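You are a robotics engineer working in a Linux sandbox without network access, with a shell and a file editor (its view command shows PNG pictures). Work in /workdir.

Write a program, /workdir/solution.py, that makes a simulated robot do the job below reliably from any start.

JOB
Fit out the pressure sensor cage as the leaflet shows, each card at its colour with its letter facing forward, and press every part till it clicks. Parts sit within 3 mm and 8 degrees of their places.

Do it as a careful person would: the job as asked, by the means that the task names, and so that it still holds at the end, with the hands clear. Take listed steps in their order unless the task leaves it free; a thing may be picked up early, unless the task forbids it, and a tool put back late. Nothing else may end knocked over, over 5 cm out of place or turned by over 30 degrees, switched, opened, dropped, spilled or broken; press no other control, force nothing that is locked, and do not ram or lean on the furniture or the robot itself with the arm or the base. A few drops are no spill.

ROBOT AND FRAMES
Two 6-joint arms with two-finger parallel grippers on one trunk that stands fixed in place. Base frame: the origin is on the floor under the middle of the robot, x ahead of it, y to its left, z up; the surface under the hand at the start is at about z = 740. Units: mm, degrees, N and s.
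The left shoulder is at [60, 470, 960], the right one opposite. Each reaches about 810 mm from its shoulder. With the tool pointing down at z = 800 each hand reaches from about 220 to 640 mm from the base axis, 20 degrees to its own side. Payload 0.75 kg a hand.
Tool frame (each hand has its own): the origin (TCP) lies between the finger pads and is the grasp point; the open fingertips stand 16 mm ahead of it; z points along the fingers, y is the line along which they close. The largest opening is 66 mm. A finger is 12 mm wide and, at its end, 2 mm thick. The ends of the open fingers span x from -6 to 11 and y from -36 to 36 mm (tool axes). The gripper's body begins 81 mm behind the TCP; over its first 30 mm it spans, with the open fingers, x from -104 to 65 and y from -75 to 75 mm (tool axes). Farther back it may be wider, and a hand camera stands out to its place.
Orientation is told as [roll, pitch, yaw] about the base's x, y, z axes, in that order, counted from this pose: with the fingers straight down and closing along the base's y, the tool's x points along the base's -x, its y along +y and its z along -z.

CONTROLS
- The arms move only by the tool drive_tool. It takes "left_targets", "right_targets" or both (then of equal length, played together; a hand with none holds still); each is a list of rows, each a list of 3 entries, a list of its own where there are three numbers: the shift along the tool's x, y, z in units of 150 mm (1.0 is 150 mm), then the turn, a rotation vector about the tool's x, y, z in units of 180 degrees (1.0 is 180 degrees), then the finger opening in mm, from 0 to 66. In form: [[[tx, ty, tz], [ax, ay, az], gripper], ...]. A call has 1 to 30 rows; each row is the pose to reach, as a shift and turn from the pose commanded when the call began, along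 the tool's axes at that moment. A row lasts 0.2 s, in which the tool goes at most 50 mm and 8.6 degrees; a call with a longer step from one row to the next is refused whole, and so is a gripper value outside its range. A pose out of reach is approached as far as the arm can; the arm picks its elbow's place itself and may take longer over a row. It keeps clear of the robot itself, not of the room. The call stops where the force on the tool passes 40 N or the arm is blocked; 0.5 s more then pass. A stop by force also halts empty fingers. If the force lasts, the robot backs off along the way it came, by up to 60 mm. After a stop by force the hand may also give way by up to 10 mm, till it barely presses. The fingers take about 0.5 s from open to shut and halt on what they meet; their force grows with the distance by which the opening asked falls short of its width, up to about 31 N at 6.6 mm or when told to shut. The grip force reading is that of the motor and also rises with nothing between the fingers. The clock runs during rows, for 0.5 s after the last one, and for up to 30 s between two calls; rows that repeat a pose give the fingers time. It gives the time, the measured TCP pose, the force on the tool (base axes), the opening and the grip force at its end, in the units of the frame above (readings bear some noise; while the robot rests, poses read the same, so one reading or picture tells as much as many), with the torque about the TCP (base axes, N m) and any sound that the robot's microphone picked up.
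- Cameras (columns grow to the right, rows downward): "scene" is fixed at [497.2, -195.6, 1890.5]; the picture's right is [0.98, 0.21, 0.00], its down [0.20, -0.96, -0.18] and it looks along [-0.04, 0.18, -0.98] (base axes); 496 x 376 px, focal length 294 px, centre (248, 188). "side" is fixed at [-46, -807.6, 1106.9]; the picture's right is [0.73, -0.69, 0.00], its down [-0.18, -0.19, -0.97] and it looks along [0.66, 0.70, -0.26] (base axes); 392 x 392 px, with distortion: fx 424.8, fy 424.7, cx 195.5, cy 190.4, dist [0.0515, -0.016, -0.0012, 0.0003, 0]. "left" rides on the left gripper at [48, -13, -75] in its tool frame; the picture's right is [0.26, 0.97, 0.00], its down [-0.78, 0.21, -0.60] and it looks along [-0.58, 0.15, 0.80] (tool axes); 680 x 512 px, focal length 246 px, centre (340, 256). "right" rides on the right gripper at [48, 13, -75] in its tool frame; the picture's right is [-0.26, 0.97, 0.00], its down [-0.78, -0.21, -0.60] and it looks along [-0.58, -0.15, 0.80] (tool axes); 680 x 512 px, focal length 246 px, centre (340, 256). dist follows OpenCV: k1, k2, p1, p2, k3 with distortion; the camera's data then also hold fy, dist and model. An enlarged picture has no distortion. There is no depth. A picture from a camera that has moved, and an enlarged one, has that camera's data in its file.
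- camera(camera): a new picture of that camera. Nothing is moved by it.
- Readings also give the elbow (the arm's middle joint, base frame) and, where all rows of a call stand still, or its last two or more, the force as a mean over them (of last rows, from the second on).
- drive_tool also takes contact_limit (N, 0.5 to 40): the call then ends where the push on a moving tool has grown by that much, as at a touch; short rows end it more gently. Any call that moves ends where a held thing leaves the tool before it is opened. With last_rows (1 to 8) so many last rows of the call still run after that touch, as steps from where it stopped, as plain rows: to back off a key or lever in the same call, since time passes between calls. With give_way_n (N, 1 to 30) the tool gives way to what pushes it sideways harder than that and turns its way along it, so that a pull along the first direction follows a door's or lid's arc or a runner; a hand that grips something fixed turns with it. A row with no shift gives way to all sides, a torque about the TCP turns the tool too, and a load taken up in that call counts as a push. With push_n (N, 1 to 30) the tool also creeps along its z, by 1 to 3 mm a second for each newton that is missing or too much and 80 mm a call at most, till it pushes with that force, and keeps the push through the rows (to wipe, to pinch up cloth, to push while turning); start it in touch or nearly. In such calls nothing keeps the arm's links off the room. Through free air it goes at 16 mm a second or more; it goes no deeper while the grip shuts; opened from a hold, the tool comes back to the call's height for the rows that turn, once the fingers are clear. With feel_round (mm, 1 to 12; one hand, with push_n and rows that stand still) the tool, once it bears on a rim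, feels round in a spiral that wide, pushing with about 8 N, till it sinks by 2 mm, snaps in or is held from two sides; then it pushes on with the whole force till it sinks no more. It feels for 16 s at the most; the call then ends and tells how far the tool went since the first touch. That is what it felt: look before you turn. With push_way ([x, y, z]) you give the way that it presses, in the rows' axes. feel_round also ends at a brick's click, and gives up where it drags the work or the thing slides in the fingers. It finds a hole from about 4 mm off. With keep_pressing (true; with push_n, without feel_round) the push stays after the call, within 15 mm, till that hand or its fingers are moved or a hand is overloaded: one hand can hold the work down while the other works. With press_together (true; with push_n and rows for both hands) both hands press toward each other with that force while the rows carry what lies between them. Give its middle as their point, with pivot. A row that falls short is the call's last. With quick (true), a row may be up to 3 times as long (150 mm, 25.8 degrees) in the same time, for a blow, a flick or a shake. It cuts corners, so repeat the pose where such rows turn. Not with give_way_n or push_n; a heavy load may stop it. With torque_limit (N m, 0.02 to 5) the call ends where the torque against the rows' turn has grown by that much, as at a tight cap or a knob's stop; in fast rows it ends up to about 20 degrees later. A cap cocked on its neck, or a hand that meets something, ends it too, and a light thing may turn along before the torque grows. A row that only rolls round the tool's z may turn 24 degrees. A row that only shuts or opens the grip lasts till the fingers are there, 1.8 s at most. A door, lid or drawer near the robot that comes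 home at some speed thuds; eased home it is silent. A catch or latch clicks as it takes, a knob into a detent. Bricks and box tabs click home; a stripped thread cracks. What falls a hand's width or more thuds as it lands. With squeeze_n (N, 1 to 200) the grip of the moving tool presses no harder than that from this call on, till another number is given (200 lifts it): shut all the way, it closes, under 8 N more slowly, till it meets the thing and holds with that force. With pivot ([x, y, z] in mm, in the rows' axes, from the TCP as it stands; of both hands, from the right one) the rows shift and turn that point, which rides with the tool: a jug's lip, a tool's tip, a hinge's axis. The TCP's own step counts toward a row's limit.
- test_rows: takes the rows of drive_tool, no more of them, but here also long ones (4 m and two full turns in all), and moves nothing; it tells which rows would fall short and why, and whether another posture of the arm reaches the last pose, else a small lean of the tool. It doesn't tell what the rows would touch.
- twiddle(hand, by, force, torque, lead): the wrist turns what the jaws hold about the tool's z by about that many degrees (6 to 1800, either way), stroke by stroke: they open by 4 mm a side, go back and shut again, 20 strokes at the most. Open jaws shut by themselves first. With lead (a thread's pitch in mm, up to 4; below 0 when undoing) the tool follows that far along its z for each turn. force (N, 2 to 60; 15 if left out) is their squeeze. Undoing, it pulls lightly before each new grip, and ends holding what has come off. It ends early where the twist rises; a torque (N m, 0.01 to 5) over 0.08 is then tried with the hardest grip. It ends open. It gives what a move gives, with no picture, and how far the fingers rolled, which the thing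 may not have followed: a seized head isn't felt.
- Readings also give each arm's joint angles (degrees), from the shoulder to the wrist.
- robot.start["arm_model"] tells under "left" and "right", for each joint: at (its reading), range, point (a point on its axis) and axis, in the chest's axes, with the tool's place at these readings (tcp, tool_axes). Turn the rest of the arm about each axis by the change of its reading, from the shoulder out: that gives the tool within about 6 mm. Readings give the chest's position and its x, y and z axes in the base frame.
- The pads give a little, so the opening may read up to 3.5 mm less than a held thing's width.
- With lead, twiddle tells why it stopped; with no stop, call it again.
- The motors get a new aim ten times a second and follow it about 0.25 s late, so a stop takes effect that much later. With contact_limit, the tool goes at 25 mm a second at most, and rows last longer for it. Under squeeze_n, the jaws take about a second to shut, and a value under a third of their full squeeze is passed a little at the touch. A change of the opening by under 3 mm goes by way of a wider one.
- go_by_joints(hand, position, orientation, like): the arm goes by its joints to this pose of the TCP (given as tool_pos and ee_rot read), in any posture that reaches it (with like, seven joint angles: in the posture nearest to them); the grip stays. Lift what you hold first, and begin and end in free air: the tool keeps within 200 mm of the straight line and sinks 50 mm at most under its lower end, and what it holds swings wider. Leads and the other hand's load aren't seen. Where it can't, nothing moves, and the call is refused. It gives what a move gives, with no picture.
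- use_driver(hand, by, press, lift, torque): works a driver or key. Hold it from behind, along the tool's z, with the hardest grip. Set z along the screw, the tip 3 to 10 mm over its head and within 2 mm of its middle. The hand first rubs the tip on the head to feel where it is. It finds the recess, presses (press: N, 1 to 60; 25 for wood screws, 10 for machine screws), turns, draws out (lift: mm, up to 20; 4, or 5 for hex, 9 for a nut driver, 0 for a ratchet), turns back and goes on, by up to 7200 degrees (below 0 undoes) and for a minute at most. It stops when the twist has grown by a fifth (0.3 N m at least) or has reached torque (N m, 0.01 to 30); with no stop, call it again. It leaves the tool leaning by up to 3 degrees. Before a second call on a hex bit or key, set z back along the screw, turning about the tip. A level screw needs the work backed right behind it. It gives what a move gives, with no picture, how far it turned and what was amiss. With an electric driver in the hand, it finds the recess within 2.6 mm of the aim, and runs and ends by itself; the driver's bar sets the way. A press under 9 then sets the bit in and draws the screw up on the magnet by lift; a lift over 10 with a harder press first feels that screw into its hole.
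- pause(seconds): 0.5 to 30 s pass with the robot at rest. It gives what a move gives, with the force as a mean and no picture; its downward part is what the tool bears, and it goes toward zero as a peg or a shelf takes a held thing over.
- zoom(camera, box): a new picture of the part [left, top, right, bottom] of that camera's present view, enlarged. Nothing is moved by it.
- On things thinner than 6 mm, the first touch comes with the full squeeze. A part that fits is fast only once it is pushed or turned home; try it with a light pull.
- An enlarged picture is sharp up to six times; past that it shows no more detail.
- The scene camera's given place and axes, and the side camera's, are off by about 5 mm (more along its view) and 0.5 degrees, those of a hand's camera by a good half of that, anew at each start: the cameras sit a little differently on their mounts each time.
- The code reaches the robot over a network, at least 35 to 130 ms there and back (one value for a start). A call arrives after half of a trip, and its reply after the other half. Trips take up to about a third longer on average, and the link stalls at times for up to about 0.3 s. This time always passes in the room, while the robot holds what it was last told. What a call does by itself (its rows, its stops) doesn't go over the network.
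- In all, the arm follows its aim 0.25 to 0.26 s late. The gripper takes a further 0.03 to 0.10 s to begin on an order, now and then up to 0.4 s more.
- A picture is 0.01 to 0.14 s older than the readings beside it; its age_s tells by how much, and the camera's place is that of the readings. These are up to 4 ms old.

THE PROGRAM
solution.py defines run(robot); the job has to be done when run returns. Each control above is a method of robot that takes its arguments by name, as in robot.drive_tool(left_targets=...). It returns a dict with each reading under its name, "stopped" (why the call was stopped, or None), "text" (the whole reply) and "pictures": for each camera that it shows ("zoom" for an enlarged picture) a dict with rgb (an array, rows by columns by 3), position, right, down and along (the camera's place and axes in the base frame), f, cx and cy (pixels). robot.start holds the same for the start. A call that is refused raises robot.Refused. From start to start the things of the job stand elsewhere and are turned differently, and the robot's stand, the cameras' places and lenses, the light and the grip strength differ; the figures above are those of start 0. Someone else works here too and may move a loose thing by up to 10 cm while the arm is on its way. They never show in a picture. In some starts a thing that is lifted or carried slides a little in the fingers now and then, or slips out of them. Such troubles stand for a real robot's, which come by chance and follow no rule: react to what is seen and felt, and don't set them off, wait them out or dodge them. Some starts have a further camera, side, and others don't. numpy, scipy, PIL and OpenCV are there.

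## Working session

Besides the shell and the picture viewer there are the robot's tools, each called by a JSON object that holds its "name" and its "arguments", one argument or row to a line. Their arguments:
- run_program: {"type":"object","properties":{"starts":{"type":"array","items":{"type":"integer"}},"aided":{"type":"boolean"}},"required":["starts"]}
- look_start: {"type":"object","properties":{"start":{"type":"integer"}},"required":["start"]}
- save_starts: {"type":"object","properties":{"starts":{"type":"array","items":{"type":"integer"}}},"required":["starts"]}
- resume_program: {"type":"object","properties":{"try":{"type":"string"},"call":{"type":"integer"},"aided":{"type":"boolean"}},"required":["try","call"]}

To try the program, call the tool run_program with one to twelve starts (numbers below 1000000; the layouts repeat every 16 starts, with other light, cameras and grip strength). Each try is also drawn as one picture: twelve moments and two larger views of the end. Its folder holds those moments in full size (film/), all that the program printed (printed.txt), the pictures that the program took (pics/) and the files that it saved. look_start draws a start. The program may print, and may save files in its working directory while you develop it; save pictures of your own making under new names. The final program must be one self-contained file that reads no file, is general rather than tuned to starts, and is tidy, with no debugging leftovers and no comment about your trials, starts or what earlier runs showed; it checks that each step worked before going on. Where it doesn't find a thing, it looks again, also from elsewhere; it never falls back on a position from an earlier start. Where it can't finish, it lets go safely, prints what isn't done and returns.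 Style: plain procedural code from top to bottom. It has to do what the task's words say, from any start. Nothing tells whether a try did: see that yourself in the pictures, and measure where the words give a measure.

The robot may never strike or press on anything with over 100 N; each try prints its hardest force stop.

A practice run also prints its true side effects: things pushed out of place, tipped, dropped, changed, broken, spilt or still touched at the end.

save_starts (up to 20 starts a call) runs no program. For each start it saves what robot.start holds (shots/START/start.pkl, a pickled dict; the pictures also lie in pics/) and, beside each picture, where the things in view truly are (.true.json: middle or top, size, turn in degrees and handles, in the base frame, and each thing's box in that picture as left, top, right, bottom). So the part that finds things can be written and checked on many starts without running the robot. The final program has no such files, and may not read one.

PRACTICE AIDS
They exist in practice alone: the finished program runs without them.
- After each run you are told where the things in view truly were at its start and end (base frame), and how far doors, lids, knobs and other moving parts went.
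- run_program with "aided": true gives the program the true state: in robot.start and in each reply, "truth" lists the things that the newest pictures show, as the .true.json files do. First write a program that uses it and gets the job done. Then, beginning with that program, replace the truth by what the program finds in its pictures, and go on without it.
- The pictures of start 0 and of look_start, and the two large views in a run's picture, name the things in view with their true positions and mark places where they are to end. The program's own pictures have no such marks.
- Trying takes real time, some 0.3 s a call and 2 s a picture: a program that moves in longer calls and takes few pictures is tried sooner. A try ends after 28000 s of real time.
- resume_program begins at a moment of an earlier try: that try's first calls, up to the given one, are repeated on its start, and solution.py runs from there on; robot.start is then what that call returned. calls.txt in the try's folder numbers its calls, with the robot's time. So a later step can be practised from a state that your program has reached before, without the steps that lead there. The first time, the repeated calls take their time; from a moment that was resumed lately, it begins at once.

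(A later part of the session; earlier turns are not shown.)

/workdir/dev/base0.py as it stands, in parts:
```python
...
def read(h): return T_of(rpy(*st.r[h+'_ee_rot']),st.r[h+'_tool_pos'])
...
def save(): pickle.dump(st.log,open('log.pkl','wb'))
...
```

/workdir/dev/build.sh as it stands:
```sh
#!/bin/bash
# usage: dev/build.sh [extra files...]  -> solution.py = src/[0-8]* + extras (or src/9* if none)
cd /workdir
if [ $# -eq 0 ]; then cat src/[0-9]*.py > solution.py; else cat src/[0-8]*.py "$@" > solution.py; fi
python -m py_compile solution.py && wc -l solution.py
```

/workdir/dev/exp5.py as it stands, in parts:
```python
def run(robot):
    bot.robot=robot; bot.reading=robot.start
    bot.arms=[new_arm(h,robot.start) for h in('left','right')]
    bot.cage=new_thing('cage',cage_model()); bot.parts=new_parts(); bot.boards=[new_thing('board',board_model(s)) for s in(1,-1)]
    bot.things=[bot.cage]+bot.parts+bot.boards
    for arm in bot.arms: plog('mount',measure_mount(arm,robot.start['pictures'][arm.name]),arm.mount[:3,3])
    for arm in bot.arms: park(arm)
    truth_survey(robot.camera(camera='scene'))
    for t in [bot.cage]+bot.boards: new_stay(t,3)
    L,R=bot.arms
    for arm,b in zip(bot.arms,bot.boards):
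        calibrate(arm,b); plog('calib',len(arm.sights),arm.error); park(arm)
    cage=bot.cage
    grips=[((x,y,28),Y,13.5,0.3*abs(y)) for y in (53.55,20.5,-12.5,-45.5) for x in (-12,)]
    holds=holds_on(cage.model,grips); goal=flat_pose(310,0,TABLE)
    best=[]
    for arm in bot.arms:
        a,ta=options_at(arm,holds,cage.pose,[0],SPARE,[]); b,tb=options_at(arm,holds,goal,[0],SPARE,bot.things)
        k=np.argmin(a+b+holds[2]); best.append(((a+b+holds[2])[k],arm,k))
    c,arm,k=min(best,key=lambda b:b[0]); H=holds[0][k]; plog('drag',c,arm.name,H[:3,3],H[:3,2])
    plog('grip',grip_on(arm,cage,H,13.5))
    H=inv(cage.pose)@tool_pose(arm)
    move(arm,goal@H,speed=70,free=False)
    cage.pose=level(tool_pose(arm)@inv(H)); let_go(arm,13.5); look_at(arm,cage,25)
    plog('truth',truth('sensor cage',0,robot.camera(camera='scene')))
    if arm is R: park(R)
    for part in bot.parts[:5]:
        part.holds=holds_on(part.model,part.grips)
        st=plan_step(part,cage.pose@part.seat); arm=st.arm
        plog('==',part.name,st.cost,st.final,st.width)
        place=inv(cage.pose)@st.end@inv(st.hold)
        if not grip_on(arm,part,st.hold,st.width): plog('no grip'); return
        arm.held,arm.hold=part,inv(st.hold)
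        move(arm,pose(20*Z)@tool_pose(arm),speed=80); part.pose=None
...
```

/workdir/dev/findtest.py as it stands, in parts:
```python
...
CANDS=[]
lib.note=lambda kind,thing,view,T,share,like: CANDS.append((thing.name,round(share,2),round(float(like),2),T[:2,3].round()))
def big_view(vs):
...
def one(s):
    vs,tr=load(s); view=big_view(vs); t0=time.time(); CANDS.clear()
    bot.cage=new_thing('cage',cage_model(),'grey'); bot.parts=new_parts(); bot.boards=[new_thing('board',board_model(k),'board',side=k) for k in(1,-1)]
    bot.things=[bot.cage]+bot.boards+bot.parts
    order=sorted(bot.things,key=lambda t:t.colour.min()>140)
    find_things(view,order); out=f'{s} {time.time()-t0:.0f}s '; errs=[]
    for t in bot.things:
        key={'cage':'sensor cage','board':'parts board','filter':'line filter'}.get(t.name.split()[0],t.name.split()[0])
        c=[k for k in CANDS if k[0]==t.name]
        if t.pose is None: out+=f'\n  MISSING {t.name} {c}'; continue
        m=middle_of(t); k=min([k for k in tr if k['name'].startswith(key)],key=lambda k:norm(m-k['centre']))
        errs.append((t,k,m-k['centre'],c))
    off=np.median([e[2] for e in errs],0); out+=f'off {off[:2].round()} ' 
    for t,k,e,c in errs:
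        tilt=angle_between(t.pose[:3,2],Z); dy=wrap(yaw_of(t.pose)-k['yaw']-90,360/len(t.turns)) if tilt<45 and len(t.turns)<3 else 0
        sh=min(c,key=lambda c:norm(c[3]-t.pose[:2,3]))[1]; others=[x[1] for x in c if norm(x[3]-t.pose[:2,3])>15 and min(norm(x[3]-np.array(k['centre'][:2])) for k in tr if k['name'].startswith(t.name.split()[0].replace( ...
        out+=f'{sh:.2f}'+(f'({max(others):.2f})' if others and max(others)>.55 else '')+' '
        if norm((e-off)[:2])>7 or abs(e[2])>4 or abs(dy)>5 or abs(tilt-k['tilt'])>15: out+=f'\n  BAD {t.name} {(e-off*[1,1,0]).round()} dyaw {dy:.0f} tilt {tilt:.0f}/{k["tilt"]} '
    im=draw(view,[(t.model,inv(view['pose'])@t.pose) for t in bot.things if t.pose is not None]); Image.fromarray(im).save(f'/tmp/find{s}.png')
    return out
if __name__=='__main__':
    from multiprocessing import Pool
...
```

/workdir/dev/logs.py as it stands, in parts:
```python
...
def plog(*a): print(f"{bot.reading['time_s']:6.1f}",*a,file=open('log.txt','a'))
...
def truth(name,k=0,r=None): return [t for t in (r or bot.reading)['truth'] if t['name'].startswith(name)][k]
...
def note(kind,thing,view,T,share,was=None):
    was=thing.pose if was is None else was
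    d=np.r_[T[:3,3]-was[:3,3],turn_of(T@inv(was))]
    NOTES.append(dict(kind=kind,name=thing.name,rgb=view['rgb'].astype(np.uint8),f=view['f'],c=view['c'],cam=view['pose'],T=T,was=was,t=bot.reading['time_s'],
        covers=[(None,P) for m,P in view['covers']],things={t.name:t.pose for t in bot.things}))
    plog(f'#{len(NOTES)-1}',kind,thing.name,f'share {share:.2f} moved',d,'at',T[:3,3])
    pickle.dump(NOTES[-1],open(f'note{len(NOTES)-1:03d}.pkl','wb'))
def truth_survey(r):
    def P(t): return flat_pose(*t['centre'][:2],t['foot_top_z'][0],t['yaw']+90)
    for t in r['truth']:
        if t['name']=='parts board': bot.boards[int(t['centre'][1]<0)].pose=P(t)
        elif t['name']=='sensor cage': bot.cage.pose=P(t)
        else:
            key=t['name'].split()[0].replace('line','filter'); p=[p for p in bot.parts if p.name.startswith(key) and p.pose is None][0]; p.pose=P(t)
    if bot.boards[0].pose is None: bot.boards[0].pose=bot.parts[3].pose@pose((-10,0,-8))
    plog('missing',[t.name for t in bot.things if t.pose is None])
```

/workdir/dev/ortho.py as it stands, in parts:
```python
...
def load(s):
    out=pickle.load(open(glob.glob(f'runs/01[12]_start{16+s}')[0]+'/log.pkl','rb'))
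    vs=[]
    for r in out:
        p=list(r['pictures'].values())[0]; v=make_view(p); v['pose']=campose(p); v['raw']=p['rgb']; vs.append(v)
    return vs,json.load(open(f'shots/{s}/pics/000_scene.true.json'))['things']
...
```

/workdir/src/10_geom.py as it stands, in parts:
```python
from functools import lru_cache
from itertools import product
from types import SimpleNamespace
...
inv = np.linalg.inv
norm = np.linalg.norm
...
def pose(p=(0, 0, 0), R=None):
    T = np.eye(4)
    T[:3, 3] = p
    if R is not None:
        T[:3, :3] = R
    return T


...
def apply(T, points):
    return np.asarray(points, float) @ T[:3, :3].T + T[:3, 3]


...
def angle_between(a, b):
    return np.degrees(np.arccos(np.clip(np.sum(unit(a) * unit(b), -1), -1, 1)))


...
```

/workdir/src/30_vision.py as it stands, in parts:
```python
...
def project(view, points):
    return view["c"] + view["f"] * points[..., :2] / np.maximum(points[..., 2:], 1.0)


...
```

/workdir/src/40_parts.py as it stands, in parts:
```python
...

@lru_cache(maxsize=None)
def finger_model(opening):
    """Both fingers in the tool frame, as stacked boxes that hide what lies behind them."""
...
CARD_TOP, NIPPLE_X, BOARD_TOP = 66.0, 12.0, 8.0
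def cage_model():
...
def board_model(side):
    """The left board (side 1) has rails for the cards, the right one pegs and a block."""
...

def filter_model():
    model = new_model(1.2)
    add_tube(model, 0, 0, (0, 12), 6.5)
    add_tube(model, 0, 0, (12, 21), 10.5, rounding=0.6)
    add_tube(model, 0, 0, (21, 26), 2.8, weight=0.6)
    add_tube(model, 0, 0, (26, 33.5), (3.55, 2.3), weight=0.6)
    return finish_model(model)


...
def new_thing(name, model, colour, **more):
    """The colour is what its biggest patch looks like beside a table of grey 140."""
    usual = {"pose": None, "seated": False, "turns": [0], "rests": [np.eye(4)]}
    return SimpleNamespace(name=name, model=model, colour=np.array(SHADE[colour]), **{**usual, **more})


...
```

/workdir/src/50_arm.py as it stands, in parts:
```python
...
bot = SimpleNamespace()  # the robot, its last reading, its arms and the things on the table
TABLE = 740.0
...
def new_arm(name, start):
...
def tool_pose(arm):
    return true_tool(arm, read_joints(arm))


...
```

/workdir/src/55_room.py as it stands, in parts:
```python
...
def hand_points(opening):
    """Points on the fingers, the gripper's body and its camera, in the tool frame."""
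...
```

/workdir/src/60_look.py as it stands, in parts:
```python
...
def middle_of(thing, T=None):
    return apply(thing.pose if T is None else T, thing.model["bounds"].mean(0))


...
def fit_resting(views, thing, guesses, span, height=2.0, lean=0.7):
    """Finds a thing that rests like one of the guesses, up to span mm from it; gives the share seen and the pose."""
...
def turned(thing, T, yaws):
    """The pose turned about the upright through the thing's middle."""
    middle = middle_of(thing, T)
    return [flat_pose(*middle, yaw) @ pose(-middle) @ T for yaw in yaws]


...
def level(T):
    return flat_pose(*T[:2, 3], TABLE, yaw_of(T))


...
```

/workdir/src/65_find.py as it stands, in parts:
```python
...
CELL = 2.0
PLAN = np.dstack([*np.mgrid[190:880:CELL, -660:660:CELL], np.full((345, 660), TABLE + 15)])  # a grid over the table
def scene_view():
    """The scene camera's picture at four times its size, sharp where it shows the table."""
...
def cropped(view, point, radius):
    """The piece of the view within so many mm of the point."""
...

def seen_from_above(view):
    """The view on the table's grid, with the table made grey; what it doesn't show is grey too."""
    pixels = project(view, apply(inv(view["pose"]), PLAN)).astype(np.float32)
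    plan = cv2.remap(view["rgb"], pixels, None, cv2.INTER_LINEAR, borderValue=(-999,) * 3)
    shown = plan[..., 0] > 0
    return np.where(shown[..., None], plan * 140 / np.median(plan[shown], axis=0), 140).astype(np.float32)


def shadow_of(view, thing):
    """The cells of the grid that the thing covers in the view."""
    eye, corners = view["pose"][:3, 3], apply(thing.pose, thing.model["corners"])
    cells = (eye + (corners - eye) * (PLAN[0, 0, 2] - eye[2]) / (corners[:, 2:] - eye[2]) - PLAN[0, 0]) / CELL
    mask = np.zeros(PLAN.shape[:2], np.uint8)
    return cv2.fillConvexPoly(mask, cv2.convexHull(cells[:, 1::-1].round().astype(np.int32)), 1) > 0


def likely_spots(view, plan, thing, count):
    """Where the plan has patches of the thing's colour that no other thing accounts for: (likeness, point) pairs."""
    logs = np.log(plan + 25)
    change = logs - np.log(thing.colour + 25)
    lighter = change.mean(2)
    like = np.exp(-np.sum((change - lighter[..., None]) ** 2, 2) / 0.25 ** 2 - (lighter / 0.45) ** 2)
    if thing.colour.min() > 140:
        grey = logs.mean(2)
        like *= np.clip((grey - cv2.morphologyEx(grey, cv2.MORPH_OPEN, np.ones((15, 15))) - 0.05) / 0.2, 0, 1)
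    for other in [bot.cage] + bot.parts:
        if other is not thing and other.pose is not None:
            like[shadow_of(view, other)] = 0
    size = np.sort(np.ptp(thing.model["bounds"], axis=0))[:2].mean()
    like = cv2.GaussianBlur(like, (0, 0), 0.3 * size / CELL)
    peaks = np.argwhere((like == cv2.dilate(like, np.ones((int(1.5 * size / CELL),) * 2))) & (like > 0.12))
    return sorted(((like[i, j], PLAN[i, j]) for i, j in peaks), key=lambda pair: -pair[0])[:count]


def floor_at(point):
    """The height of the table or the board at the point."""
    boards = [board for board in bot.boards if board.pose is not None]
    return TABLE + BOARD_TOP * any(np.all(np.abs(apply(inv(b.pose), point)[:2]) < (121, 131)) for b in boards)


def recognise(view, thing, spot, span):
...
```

```bash
cd /workdir && python - <<'E'
s=open('src/65_find.py').read()
s=s[:s.index("def seen_from_above")]+'''def seen_from_above(view):
    """The logarithms of the view's colours on the table's grid, with the table (and what isn't shown) at grey 140."""
    pixels = project(view, apply(inv(view["pose"]), PLAN)).astype(np.float32)
    plan = cv2.remap(view["rgb"], pixels, None, cv2.INTER_LINEAR, borderMode=cv2.BORDER_REPLICATE)
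    shown = np.all((pixels > 0) & (pixels < view["rgb"].shape[1::-1]), axis=2)
    return np.log(25 + np.where(shown[..., None], plan * 140 / np.median(plan[shown], axis=0), 140)).astype(np.float32)


def shadow_of(view, points):
    """The cells of the grid that a body with these corners covers in the view."""
    eye = view["pose"][:3, 3]
    cells = (eye + (points - eye) * (PLAN[0, 0, 2] - eye[2]) / np.minimum(points[:, 2:] - eye[2], -20) - PLAN[0, 0]) / CELL
    mask = np.zeros(PLAN.shape[:2], np.uint8)
    return cv2.fillConvexPoly(mask, cv2.convexHull(cells[:, 1::-1].round().astype(np.int32)), 1) > 0


def busyness(plan):
    """Near 1 where the plan has edges."""
    return np.minimum(cv2.morphologyEx(plan.mean(2), cv2.MORPH_GRADIENT, np.ones((3, 3))) / 0.3, 1)


def leaflet_cells(plan):
    """The leaflet is the busiest stretch of its width at the back of the table."""
    x, y = PLAN[..., 0], PLAN[..., 1]
    middle = y[0, np.convolve(busyness(plan)[x[:, 0] > 790].mean(0), np.ones(int(450 / CELL)), "same").argmax()]
    return (x > 735) & (np.abs(y - middle) < 215 + 0.2 * (x - 735))


def accounted_for(view):
    """The cells that show the leaflet, an arm, the cage, a part that is known or the white block on the right board."""
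    bodies = [apply(t.pose, t.model["corners"]) for t in [bot.cage] + bot.parts if t.pose is not None]
    if bot.boards[1].pose is not None:
        bodies.append(apply(bot.boards[1].pose, list(product((-78, -52), (-68, -42), (BOARD_TOP, 26)))))
    for arm in bot.arms if not view["covers"] else ():
        bodies.append(apply(tool_pose(arm), np.vstack([hand_points(66), hand_points(66) - 120 * Z])))
    return np.any([bot.leaflet] + [shadow_of(view, body) for body in bodies], axis=0)


def likely_spots(plan, taken, thing):
    """Where the plan has patches of the thing's colour: (likeness, point) pairs, the best first."""
    change = plan - np.log(thing.colour + 25)
    lighter = change.mean(2)
    like = np.exp(-np.sum((change - lighter[..., None]) ** 2, 2) / 0.25 ** 2 - (lighter / 0.45) ** 2)
    if thing is bot.cage:
        like *= 2 * busyness(plan)
    elif thing.colour.min() > 140:
        narrow, wide = (cv2.morphologyEx(lighter, cv2.MORPH_OPEN, np.ones((k, k))) for k in (3, 15))
        like *= np.clip((narrow - wide - 0.03) / 0.15, 0, 1)
    size = np.sort(np.ptp(thing.model["bounds"], axis=0))[:2].mean() / CELL
    like = cv2.GaussianBlur(like * ~taken, (0, 0), (0.6 if thing is bot.cage else 0.3) * size)
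    peaks = np.argwhere((like == cv2.dilate(like, np.ones((int(1.3 * size),) * 2))) & (like > 0.1))
    spots = [(like[i, j], PLAN[i, j]) for i, j in peaks if PLAN[i, j, 1] * thing.side >= 0]
    return sorted(spots, key=lambda pair: -pair[0])[:10]


def floor_at(point):
    """The height of the table or the board at the point."""
    boards = [board for board in bot.boards if board.pose is not None]
    return TABLE + BOARD_TOP * any(np.all(np.abs(apply(inv(b.pose), point)[:2]) < (121, 131)) for b in boards)


def recognise(view, thing, spot, span):
    """Fits the thing near the spot in each way that it can rest; gives the best share and pose."""
    big, eye = thing.model["radius"] > 140, view["pose"][:3, 3]
    view = cropped(view, spot, span + 1.3 * thing.model["radius"] + 10)
    fits = []
    for rest in thing.rests:
        middle = middle_of(thing, rest)
        height = (TABLE if big else floor_at(spot)) + middle[2]
        T = pose(eye + (spot - eye) * (height - eye[2]) / (spot[2] - eye[2]) - middle) @ rest
        sweep = 90 if big else 360 / len(thing.turns) if abs(rest[2, 2]) > 0.9 else 360
        yaws = np.arange(-sweep / 2, sweep / 2, np.clip(400 / thing.model["radius"], 3, 15))
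        for half in np.array_split(yaws, 1 + (sweep > 180)):
            share, found, _ = fit_resting([view], thing, turned(thing, T, half), span, *((3, 0.4) if big else (3, 2)))
            fits.append((share - 0.04 * (rest[2, 2] < 0.9), found))
    return max(fits, key=lambda fit: fit[0])


def find_things(view):
    """Gives a pose to each missing thing that the view shows well enough."""
    plan = seen_from_above(view)
    if bot.leaflet is None:
        bot.leaflet = leaflet_cells(plan)
    missing = [t for t in bot.things if t.pose is None and not any(t is arm.held for arm in bot.arms)]
    missing.sort(key=lambda thing: thing.colour.min() > 140)
    for _, group in groupby(missing, key=lambda thing: id(thing.model)):
        group, found = list(group), []
        thing = group[0]
        span = 70 if thing.model["radius"] > 140 else 0.3 * min(thing.model["radius"], 70) + 4
        for like, spot in likely_spots(plan, accounted_for(view), thing):
            if len(found) < len(group) or like ** 0.3 > found[len(group) - 1][0]:
                share, T = recognise(view, thing, spot, span)
                note("find", thing, view, T, share, like)
                if share > 0.55:
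                    found = sorted(found + [(share * like ** 0.3, T)], key=lambda pair: -pair[0])
                    found = [a for k, a in enumerate(found)
                             if all(norm(middle_of(thing, a[1]) - middle_of(thing, b[1])) > 17 for b in found[:k])]
        for thing, (_, T) in zip(group, found):
            thing.pose = T
'''
open('src/65_find.py','w').write(s)
s=open('src/10_geom.py').read(); open('src/10_geom.py','w').write(s.replace("import product","import groupby, product"))
s=open('src/40_parts.py').read(); open('src/40_parts.py','w').write(s.replace('"seated": False,','"seated": False, "side": 0,').replace("def filter_model","@lru_cache(maxsize=None)\ndef filter_model"))
s=open('dev/findtest.py').read()
s=s.replace("    order=sorted(bot.things,key=lambda t:t.colour.min()>140)\n    find_things(view,order)","""    st=pickle.load(open(f'shots/{s}/start.pkl','rb')); bot.reading=dict(st); bot.arms=[new_arm(h,st) for h in('left','right')]; bot.leaflet=None
    for h,k in(('left',1),('right',-1)): bot.reading[h+'_tool_pos']=[220,520*k,980]; bot.reading[h+'_ee_rot']=[0,0,0]
    find_things(view)""")
s=s.replace("(thing.name,round(share,2),","(thing.name.split()[0],round(float(share),2),").replace("k[0]==t.name]","k[0]==t.name.split()[0]]").replace("{t.name} {c}'","{t.name[:8]} '+' '.join(f'{x[1]}/{x[2]}{x[3]}' for x in c[:3])")
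s=s.replace("        errs.append(","        if key=='parts board' and norm(m-k['centre'])>300: continue\n        errs.append(").replace("abs(e[2])>4","abs(e[2])>6").replace("Pool(4)","Pool(2)")
s=s.replace("out+=f'{sh:.2f}'+(f'({max(others):.2f})' if others and max(others)>.55 else '')+' '","out+=f'{t.name[:3]}{sh*100:.0f} '*(sh<.8)+(f'{t.name[:3]}({max(others)*100:.0f}) ' if others and max(others)>.62 and t.name[:3]+'(' not in out and t.name!='board' else '')").replace("\\n  BAD {t.name}","BAD {t.name[:8]}")
open('dev/findtest.py','w').write(s)
E
export OMP_NUM_THREADS=1 OPENBLAS_NUM_THREADS=1; time python dev/findtest.py | cut -c1-260
```

```text
0 9s off [-2. -3.] fil(70) 
1 10s off [-1. -3.] BAD cage [  2.  -1. -12.] dyaw -0 tilt 0/0 BAD board [ 2. -0. -7.] dyaw 0 tilt 0/0 fil(72) 
2 9s 
  MISSING board 0.49/0.79[592. 260.] 0.04/0.17[187. 431.] 0.07/0.16[628. 740.]
  MISSING terminal off [8. 9.] BAD cage [-0. -1. -8.] dyaw -1 tilt 1/0 BAD red card [ 4.  0. -7.] dyaw -0 tilt 1/0 BAD yellow c [ 3. -0. -8.] dyaw -1 tilt 0/0 BAD green ca [ 5.  1. -8.] dyaw -0 tilt 1/0 BAD blue car [ 4. -0. -8.] dyaw 0 tilt 1/0 BAD black ca [
3 10s off [-2. -2.] BAD cage [ 0.  0. -6.] dyaw 0 tilt 0/0 fil(72) fil79 fil73 BAD fuse car [ 2. -1. -8.] dyaw 0 tilt 0/0 
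4 10s off [ 6. -1.] fil(65) 
5 17s off [-6. -8.] BAD cage [  3.  -0. -13.] dyaw -0 tilt 0/0 BAD board [  3.   0. -10.] dyaw -0 tilt 1/0 BAD board [ 1.  1. -8.] dyaw -0 tilt 0/0 BAD lock bar [ 4. -1. -8.] dyaw 0 tilt 3/4 fil(73) 
6 10s off [-4.  6.] BAD cage [ -0.   0. -13.] dyaw -0 tilt 0/0 BAD board [ 2.  0. -7.] dyaw 0 tilt 0/0 fil(68) fil77 fil79 
7 14s off [4. 2.] red79 gre76 blu77 bla78 fil(71) fus57 
8 20s off [11.  2.] BAD cage [ -2.  -1. -12.] dyaw -0 tilt 1/0 BAD green ca [ 1.  0. -8.] dyaw 1 tilt 1/0 bla75 bla(76) fil(80) BAD fuse car [-1. -0. -8.] dyaw 0 tilt 0/0 
9 15s 
  MISSING board 0.54/0.78[557. 292.] 0.03/0.15[630. 573.] 0.08/0.15[797. 326.]off [ -8. -13.] red76 BAD red card [ 5.  1. -8.] dyaw 0 tilt 0/0 yel78 BAD yellow c [ 4.  0. -7.] dyaw -0 tilt 1/0 BAD green ca [ 5.  1. -8.] dyaw 0 tilt 1/0 BAD blue car [ 5.  1. -8
10 9s off [ 6. -8.] BAD cage [ 0.  0. -7.] dyaw 0 tilt 0/0 fil(74) BAD filter o [ 4. -1. -8.] dyaw 0 tilt 0/0 
11 12s off [ 3. -1.] BAD lock bar [ 4. -2. -8.] dyaw 0 tilt 2/4 fil(72) 
12 11s off [2. 2.] BAD cage [ 0. -0. -7.] dyaw -0 tilt 0/0 fil(67) 
13 9s off [11.  3.] fil(70) fus76 
14 18s off [  3. -11.] BAD lock bar [ 2. -6. -6.] dyaw 0 tilt 3/4 fil(73) 
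15 16s off [-2.  5.] fil(73) 
real	2m18.987s
user	4m0.903s
sys	0m6.178s
```

```bash
cd /workdir && python dev/findtest.py 2 | tr 'B' '\n' | tail -n 7 | cut -c1-150; python - <<'E'
from PIL import Image
W=Image.new('RGB',(1800,1100))
import json
for k,s in enumerate((2,9,8,7)):
    im=Image.open(f'/tmp/find{s}.png'); import numpy as np
    a=np.array(im); m=(a[...,0]>240)&(a[...,1]<20)&(a[...,2]>240); ys,xs=np.nonzero(m); c=(int(xs.mean()),int(ys.mean()))
    W.paste(im.crop((c[0]-640,c[1]-330,c[0]+500,c[1]+366)).resize((900,550)),(k%2*900,k//2*550))
W.save('dev/m.png')
E
```

```text
AD cage [-0. -1. -8.] dyaw -1 tilt 1/0 
AD red card [ 4.  0. -7.] dyaw -0 tilt 1/0 
AD yellow c [ 3. -0. -8.] dyaw -1 tilt 0/0 
AD green ca [ 5.  1. -8.] dyaw -0 tilt 1/0 
AD blue car [ 4. -0. -8.] dyaw 0 tilt 1/0 
AD black ca [ 3. -1. -7.] dyaw -1 tilt 1/0 fil(70) fil79 fil70 
AD filter o [ -5. -58.  -0.] dyaw 0 tilt 1/0 
```

View /workdir/dev/m.png

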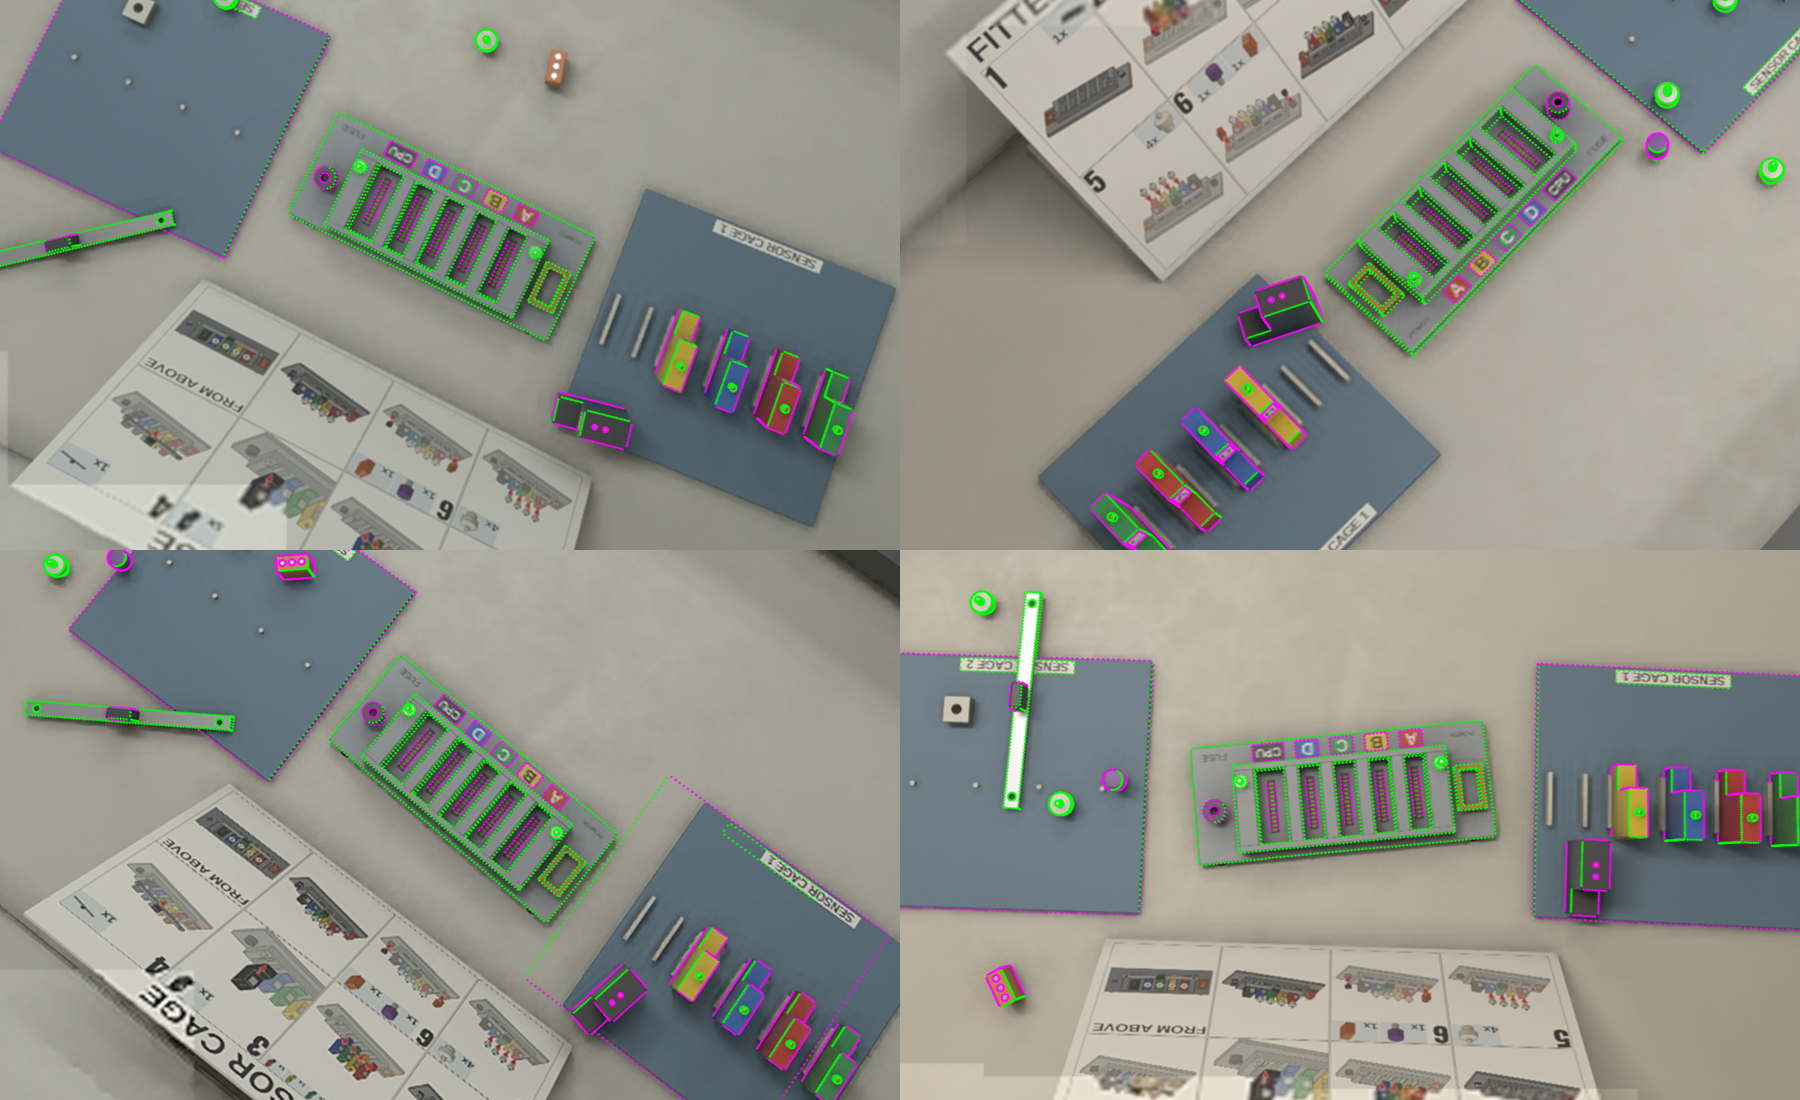

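```bash
cd /workdir && python - <<'E'
s=open('src/65_find.py').read()
old=s[s.index("    change = plan - np.log(thing.colour"):s.index("    peaks = np.argwhere")]
new='''    wanted = np.log(thing.colour + 25)
    lighter = plan.mean(2) - wanted.mean()
    tint, wanted = plan - plan.mean(2, keepdims=True), wanted - wanted.mean()
    if norm(wanted) > 0.2:
        paler = np.log(norm(tint, axis=2) / norm(wanted) + 0.01)
        like = np.exp(-(angle_between(tint, wanted) / 20) ** 2 - (paler / 0.75) ** 2 - (lighter / 0.7) ** 2)
    else:
        like = np.exp(-(norm(tint - wanted, axis=2) / 0.22) ** 2 - (lighter / 0.5) ** 2)
    if thing is bot.cage:
        like *= 2 * busyness(plan)
    elif thing.colour.min() > 140:
        narrow, wide = (cv2.morphologyEx(lighter.astype(np.float32), cv2.MORPH_OPEN, np.ones((k, k))) for k in (3, 15))
        like *= np.clip((narrow - wide - 0.03) / 0.15, 0, 1)
    sides = np.sort(np.ptp(thing.model["bounds"], axis=0)) / CELL
    size = 1.3 * sides[1] if thing.model["radius"] > 140 else sides[:2].mean()
    like = cv2.GaussianBlur(like * ~taken, (0, 0), 0.3 * size)
'''
s=s.replace(old,new).replace('''            fits.append((share - 0.04 * (rest[2, 2] < 0.9), found))''','''            fits.append((share - 0.04 * (rest[2, 2] < 0.9), found))''')
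s=s.replace('''            thing.pose = T
''','''            thing.pose = level(T) if thing.model["radius"] > 140 else T
''')
open('src/65_find.py','w').write(s)
s=open('dev/findtest.py').read()
s=s.replace("abs(e[2])>6","abs(e[2])>9").replace("    return out\n","    return out+' F:'+' '.join(f'{x[1]*100:.0f}/{x[2]*100:.0f}'+('' if min(norm(x[3]-np.array(k['centre'][:2])) for k in tr if k['name']=='line filter')<28 else f'!{x[3].astype(int)}') for x in CANDS if x[0]=='filter')\n")
open('dev/findtest.py','w').write(s)
E
export OMP_NUM_THREADS=1 OPENBLAS_NUM_THREADS=1; time python dev/findtest.py | cut -c1-330
```

```text
0 11s off [-2. -3.] fil(70)  F:88/75 90/71 86/68 55/60![ 465 -415] 55/58![ 812 -658] 82/56 27/55![562 -98] 36/51![ 530 -108] 39/49![ 610 -109] 70/46![466 304]
1 11s off [-1. -3.] fil(72)  F:86/68 92/67 90/66 29/65![ 680 -228] 37/60![166 -21] 85/58 67/57![ 464 -379] 72/51![ 481 -343] 10/49![873 443] 63/48![462 214]
2 9s off [8. 7.] fil(72) fil79 fil70 BAD filter o [ -5. -57.  -0.] dyaw 0 tilt 1/0  F:83/78 50/71![ 858 -274] 97/66 79/66 70/65![ 471 -376] 65/61 65/60![484 219] 72/54![478 269] 34/53![ 620 -199] 64/52![482 274]
3 10s off [-2. -2.] fil(72) fil79 fil73  F:48/81![763 218] 89/81 91/81 41/71![765 106] 73/67 79/64 72/62![ 462 -304] 67/56![456 326] 27/56![ 554 -134] 71/53![458 342]
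4 9s off [ 6. -1.] fil(69)  F:89/69 84/68 93/66 98/61 23/59![537 658] 28/58![566 -98] 55/57![ 877 -164] 69/52![ 467 -293] 37/49![611 -97] 26/47![ 532 -109]
5 15s off [-6. -8.] fil(73)  F:39/76![749  58] 46/74![756 -45] 92/73 94/73 90/67 89/60 35/51![ 620 -211] 48/50![ 727 -251] 42/50![ 532 -193] 73/47![452 222]
6 10s off [-4.  6.] fil(68) fil77 fil79  F:77/75 10/69![ 873 -479] 35/69![ 494 -202] 86/68 87/67 79/65 30/63 57/60![ 457 -381] 28/58![ 617 -189] 68/57![454 234]
7 13s off [4. 2.] red79 gre76 blu78 bla78 fil(71) fus57  F:10/80![ 418 -660] 9/71![ 769 -660] 94/70 93/61 85/60 57/59![ 840 -254] 91/59 33/55![ 750 -107] 71/55![760  99] 68/54![ 472 -386]
8 19s off [11.  1.] bla75 bla(64) fil(80)  F:43/73![ 890 -183] 90/67 0/65![ 878 -659] 93/62 85/61 41/59![ 264 -640] 89/58 37/56![ 547 -114] 73/55![ 477 -273] 80/55![ 476 -221]
9 15s off [ -8. -13.] red77 yel79 bla(72) fil(68) fil75  F:91/74 85/73 82/67 65/64![ 450 -340] 75/63 61/61![ 453 -313] 68/58![443 260] 59/55![ 454 -264] 51/53![ 487 -470] 63/53![438 305]
10 9s off [ 6. -8.] fil(69)  F:80/76 12/75![ 880 -389] 81/73 92/72 43/68![ 209 -411] 88/65 66/60![ 465 -350] 39/57![ 547 -476] 69/56![ 465 -315] 44/56![ 184 -108]
11 14s off [ 3. -1.] fil(72)  F:13/80![ 732 -660] 93/75 93/73 80/71 94/68 40/67![753 129] 50/60![724 204] 70/48![ 460 -341] 72/45![466 285] 32/45![ 688 -180]
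12 13s off [2. 2.] fil(66)  F:86/74 81/72 97/70 87/62 66/60![ 467 -396] 66/58 59/58![467 224] 35/55![ 200 -195] 40/55![757 116] 62/55![ 466 -298]
13 10s off [11.  3.] fil(69) fus76  F:82/81 88/74 89/70 9/67![ 646 -667] 89/64 57/58![491 228] 69/57![ 470 -312] 27/56![ 204 -294] 61/56![ 473 -336] 25/56![ 234 -252]
14 17s off [  3. -11.] fil(73)  F:88/75 85/73 89/72 82/66 0/60![510 657] 63/58![ 419 -357] 66/57![ 421 -353] 65/55![468 248] 73/53![ 426 -317] 68/51![465 259]
15 17s off [-2.  5.] fil(73)  F:91/73 87/72 86/71 86/60 60/57![ 902 -254] 71/54![ 459 -365] 73/51![ 457 -356] 52/51![756  98] 71/50![463 219] 48/50
real	2m18.983s
user	4m1.740s
sys	0m6.747s
```

```bash
cd /workdir && python - <<'E'
s=open('src/65_find.py').read()
old=s[s.index("def accounted_for"):s.index("def likely_spots")]
new='''def unexplained(view):
    """0 in the cells that show the leaflet, an arm or a known thing, little on the boards' labels, else 1."""
    free = 1.0 - bot.leaflet
    bodies = [apply(t.pose, t.model["corners"]) for t in [bot.cage] + bot.parts if t.pose is not None]
    for board in (b for b in bot.boards if b.pose is not None):
        free[shadow_of(view, apply(board.pose, list(product((-118, -103), (-57, 57), [BOARD_TOP]))))] = 0.3
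        if board.side < 0:
            bodies.append(apply(board.pose, list(product((-78, -52), (-68, -42), (BOARD_TOP, 26)))))
    for arm in bot.arms if not view["covers"] else ():
        bodies.append(apply(tool_pose(arm), np.vstack([hand_points(66), hand_points(66) - 120 * Z])))
    for body in bodies:
        free[shadow_of(view, body)] = 0
    return free


'''
s=s.replace(old,new).replace("def likely_spots(plan, taken,","def likely_spots(plan, free,").replace("like * ~taken","like * free").replace("accounted_for(view)","unexplained(view)").replace("if share > 0.55:","if share * like ** 0.3 > 0.45:")
open('src/65_find.py','w').write(s)
s=open('dev/logs.py').read()
s=s.replace("    was=thing.pose if was is None else was\n","    if kind=='find': return plog('  find',thing.name,f'{share:.2f} like {was:.2f}',T[:3,3].round(),round(T[2,2],1)) if share>.5 else None\n    was=thing.pose if was is None else was\n")
s=s[:s.index("def truth_survey")]
open('dev/logs.py','w').write(s)
s=open('dev/exp5.py').read()
s=s.replace("new_thing('cage',cage_model())","new_thing('cage',cage_model(),'grey')").replace("board_model(s))","board_model(s),'board',side=s)").replace("[bot.cage]+bot.parts+bot.boards","[bot.cage]+bot.boards+bot.parts; bot.leaflet=None")
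s=s.replace("truth_survey(robot.camera(camera='scene'))","find_things(scene_view())").replace("    plog('truth',truth('sensor cage',0,robot.camera(camera='scene')))\n","")
open('dev/exp5.py','w').write(s)
E
python dev/findtest.py 2 10 13 7| cut -c1-230; dev/build.sh dev/logs.py dev/exp5.py
```

```text
2 9s 
  MISSING filter o 0.5/0.71[ 858. -274.] 0.97/0.66[408. -65.] 0.79/0.66[ 362. -234.]off [8. 7.] fil79 fil65 BAD filter o [-4. 12.  1.] dyaw 0 tilt 90/90  F:50/71![ 858 -274] 97/66 79/66 65/61 34/53![ 620 -199] 25/52![221  62] 25/5
10 9s off [ 6. -8.]  F:80/76 12/75![ 880 -389] 81/73 92/72 43/68![ 209 -411] 88/65 39/57![ 547 -476] 44/56![ 184 -108] 37/52![ 902 -664] 25/46![552 654]
13 9s off [11.  3.] fus76  F:88/74 89/70 9/67![ 646 -667] 89/64 27/56![ 204 -294] 25/56![ 234 -252] 31/53 82/52 18/51![235  51] 27/51![201 -29]
7 13s off [4. 2.] red79 gre76 blu78 bla78 fil(71) fus57  F:10/80![ 418 -660] 9/71![ 769 -660] 94/70 93/61 85/60 57/59![ 840 -254] 91/59 33/55![ 750 -107] 71/55![760  99] 41/54![736   6]
1333 solution.py
```

{"name": "run_program", "arguments": {
  "starts": [3]
}}

```text
start 3: the program ran to its end; ended at 317 s after 271 calls; force stops 1, the hardest at 42 N; side effects: none; picture: runs/016_start3/film.png
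truly, at the start (base frame, mm): sensor cage middle [580.0, 55.0, 766.0], turned -86.0 degrees; red sensor card middle [579.0, 426.0, 785.0], turned -88.0 degrees; yellow sensor card middle [584.0, 326.0, 785.0], turned -88.0 degrees; green sensor card middle [577.0, 476.0, 785.0], turned -88.0 degrees; blue sensor card middle [582.0, 376.0, 785.0], turned -88.0 degrees; black controller card middle [586.0, 274.0, 781.0], turned -88.0 degrees; lock bar middle [548.0, -246.0, 765.0], turned -92.0 degrees; line filter middle [462.0, -194.0, 765.0], turned -9.0 degrees; line filter middle [480.0, -245.0, 765.0], turned -76.0 degrees; line filter middle [518.0, -412.0, 750.0], turned -169.0 degrees; line filter middle [733.0, -199.0, 757.0], turned 143.0 degrees; terminal block middle [469.0, -366.0, 766.0], turned 103.0 degrees; fuse carrier middle [696.0, -352.0, 765.0], turned 31.0 degrees; parts board middle [578.0, -250.0, 753.0], turned -90.0 degrees
truly, at the end (base frame, mm): sensor cage middle [342.0, 21.0, 766.0], turned -78.0 degrees; red sensor card middle [326.0, 89.0, 800.0], turned -77.0 degrees; yellow sensor card middle [339.0, 58.0, 791.0], turned -78.0 degrees; green sensor card middle [346.0, 26.0, 791.0], turned -78.0 degrees; blue sensor card middle [353.0, -7.0, 791.0], turned -78.0 degrees; black controller card middle [361.0, -43.0, 787.0], turned -78.0 degrees; lock bar middle [548.0, -246.0, 765.0], turned -92.0 degrees; line filter middle [462.0, -194.0, 765.0], turned -9.0 degrees; line filter middle [480.0, -245.0, 765.0], turned -76.0 degrees; line filter middle [518.0, -412.0, 750.0], turned -169.0 degrees; line filter middle [733.0, -199.0, 757.0], turned 143.0 degrees; terminal block middle [469.0, -366.0, 766.0], turned 103.0 degrees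; fuse carrier middle [696.0, -352.0, 765.0], turned 31.0 degrees
```

```bash
cd /workdir && cat > dev/short.py <<'E'
import sys,re,glob
L=open(glob.glob(f'runs/{sys.argv[1]}*')[0]+'/log.txt').read().split('\n')
a,b=(float(sys.argv[2]),float(sys.argv[3])) if len(sys.argv)>3 else (0,1e9); v=len(sys.argv)>4
for l in L:
    try: t=float(l[:6])
    except: continue
    if not a<=t<=b: continue
    m=re.match(r'(.*?) lag (\[.*?\]) F (\[.*?\]) (\[.*?\]) w (\S+) (\S+)(.*)',l)
    if m:
        if not v and not m[7].strip(): continue
        l=f'{m[1]} F{m[3]} w{m[5]}{m[7][:110]}'+(f' lag{m[2]}' if v and sys.argv[4]=='2' else '')
    l=re.sub(r'(\.\d)\d+',r'\1',l) if 'share' not in l and 'lag' not in l else l
    print(re.sub(r' +',' ',l).replace('[ ','[').replace(' ]',']'))
E
python dev/short.py 016 0 175 | grep -v find; python dev/short.py 016 0 30 | grep find | cut -c1-70 | head -30
```

```text
 0.0 mount True [45.6 -15.3 -72.0]
 0.0 mount True [45.5 10.8 -73.1]
 41.2 calib 6 [0.0 0.3 -0.3 1.5 -0.4 0.6 4.3 0.5 -0.7 -0.1 -0.1 0. -0.1 -0.1 -0.6 0.2 0.1 0.1]
 66.3 calib 6 [0.0 0.7 -0.1 -0.8 -2.4 -0.3 -0.0 6.8 0.3 0.1 -0.5 0.0 0.3 0.0 0.2 0.1 0.0 -0.0]
 70.4 drag 31.4 left [-11.1 53.5 36.5] [0.2 0. -0.9]
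 77.1 #0 look cage share 0.89 moved [-1.03 -0.29 -0.03 -0.1 0.22 -0.25] at [587.81 59.71 739.91]
 85.7 grip True
 93.0 #1 look cage share 0.90 moved [3.3 0.27 0.18 0.09 0.06 7.67] at [350.61 23.31 740.18]
 93.0 == red card 1.0 True 18
 97.5 #2 look red card share 0.89 moved [-1.2 0.8 0.29 -0.59 0.57 -0.18] at [587.05 431.86 748.08]
 110.8 #3 look cage share 0.81 moved [-0.32 0.11 -0.27 -0.28 0.1 -0.1] at [350.28 23.42 739.91]
 110.8 #4 held red card share 0.93 moved [-0.87 0.78 0.82 0.71 0.6 -0.26] at [352.22 90.65 806.06]
 114.1 miss [0.3 -0.2 0.2] [-0.1 0.1 -0.0]
 115.2 height 20.5 of 20.7 [0.5 -1.2 20.5]
 121.5 miss [-0.2 -0.2 0.0] [0.0 0.0 0.0]
 122.6 height 19.8 of 20.7 [0.4 -0.5 19.8]
 125.9 miss [0.1 -0.4 1.2] [0.0 0.0 0.0]
 127.0 height 21.2 of 20.7 [0.7 -2.0 21.2]
 134.1 miss [0.0 -0.6 0.7] [0.0 0.0 0.0]
 135.2 height 20.7 of 20.7 [0.6 -1.7 20.7]
 142.3 miss [-0.9 -0.9 0.1] [0.1 -0.1 -0.1]
 143.5 height 21.8 of 20.7 [1.1 -2.6 21.8]
 145.3 miss [0.2 0.0 0.1] [-0.0 0.2 -0.1]
 146.5 height 22.8 of 20.7 [2.6 -2.8 22.9]
 147.8 height 22.1 [4.1 -4.9 22.1]
 148.8 pushed 4 22.2 [3.7 -4.7 22.3]
 149.8 pushed 8 22.1 [3.5 -4.2 22.1]
 150.7 pushed 12 22.2 [3.1 -3.8 22.2]
 151.7 pushed 16 22.2 [3.0 -3.6 22.2]
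 152.7 pushed 20 21.8 [2.6 -3.2 21.8]
 153.6 pushed 25 20.8 [1.7 -2.1 20.8]
 154.6 pushed 30 18.8 [-1.6 -0.8 18.8]
 154.6 #5 held red card share 0.86 moved [4.89 0.82 0.7 0.85 -5.24 -0.01] at [346.24 93.49 773.26]
 158.3 #6 look red card share 0.57 moved [-10.81 -1.52 0.77 -0.51 0.21 3.24] at [332.16 91.99 754.46]
 158.3 == yellow card 6.0 True 18
 162.0 #7 look yellow card share 0.94 moved [-0.32 0.97 0.82 -0.17 0.3 0.02] at [591.59 331.89 748.54]
 174.1 #8 look cage share 0.78 moved [0.46 0.36 0.02 0.29 -0.32 -0.03] at [350.75 23.79 739.93]
 174.1 #9 held yellow card share 0.92 moved [-0.54 -0.2 0.21 -0.31 0.1 -0.24] at [354.88 57.7 801.33]
 6.2 find cage 0.8 like 0.6 [589. 60. 731.] 1.0
 6.2 find board 0.9 like 0.4 [581. 381. 738.] 1.0
 6.2 find board 0.8 like 0.5 [587. -243. 734.] 1.0
 6.2 find red card 0.9 like 0.5 [588. 431. 748.] 1.0
 6.2 find yellow card 0.9 like 0.5 [592. 331. 748.] 1.0
 6.2 find green card 0.8 like 0.5 [586. 481. 748.] 1.0
 6.2 find blue card 0.8 like 0.5 [590. 381. 747.] 1.0
 6.2 find blue card 0.8 like 0.5 [590. 381. 747.] 1.0
 6.2 find black card 0.8 like 0.7 [594. 279. 748.] 1.0
 6.2 find black card 0.5 like 0.4 [677. -669. 753.] 0.0
 6.2 find lock bar 0.9 like 0.6 [556. -238. 747.] 1.0
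 6.2 find terminal block 1.0 like 0.6 [477. -356. 748.] 1.0
 6.2 find fuse carrier 0.9 like 0.7 [706. -347. 740.] 1.0
 6.2 find filter of the red card 0.8 like 0.7 [488. -237. 748.] 1.0
 6.2 find filter of the red card 0.8 like 0.6 [740. -192. 740.] 1.0
 6.2 find filter of the red card 0.5 like 0.5 [811. -663. 750.] 0.0
 6.2 find filter of the red card 0.7 like 0.5 [522. -386. 750.] 0.0
 6.2 find filter of the red card 0.9 like 0.4 [470. -186. 748.] 1.0
```

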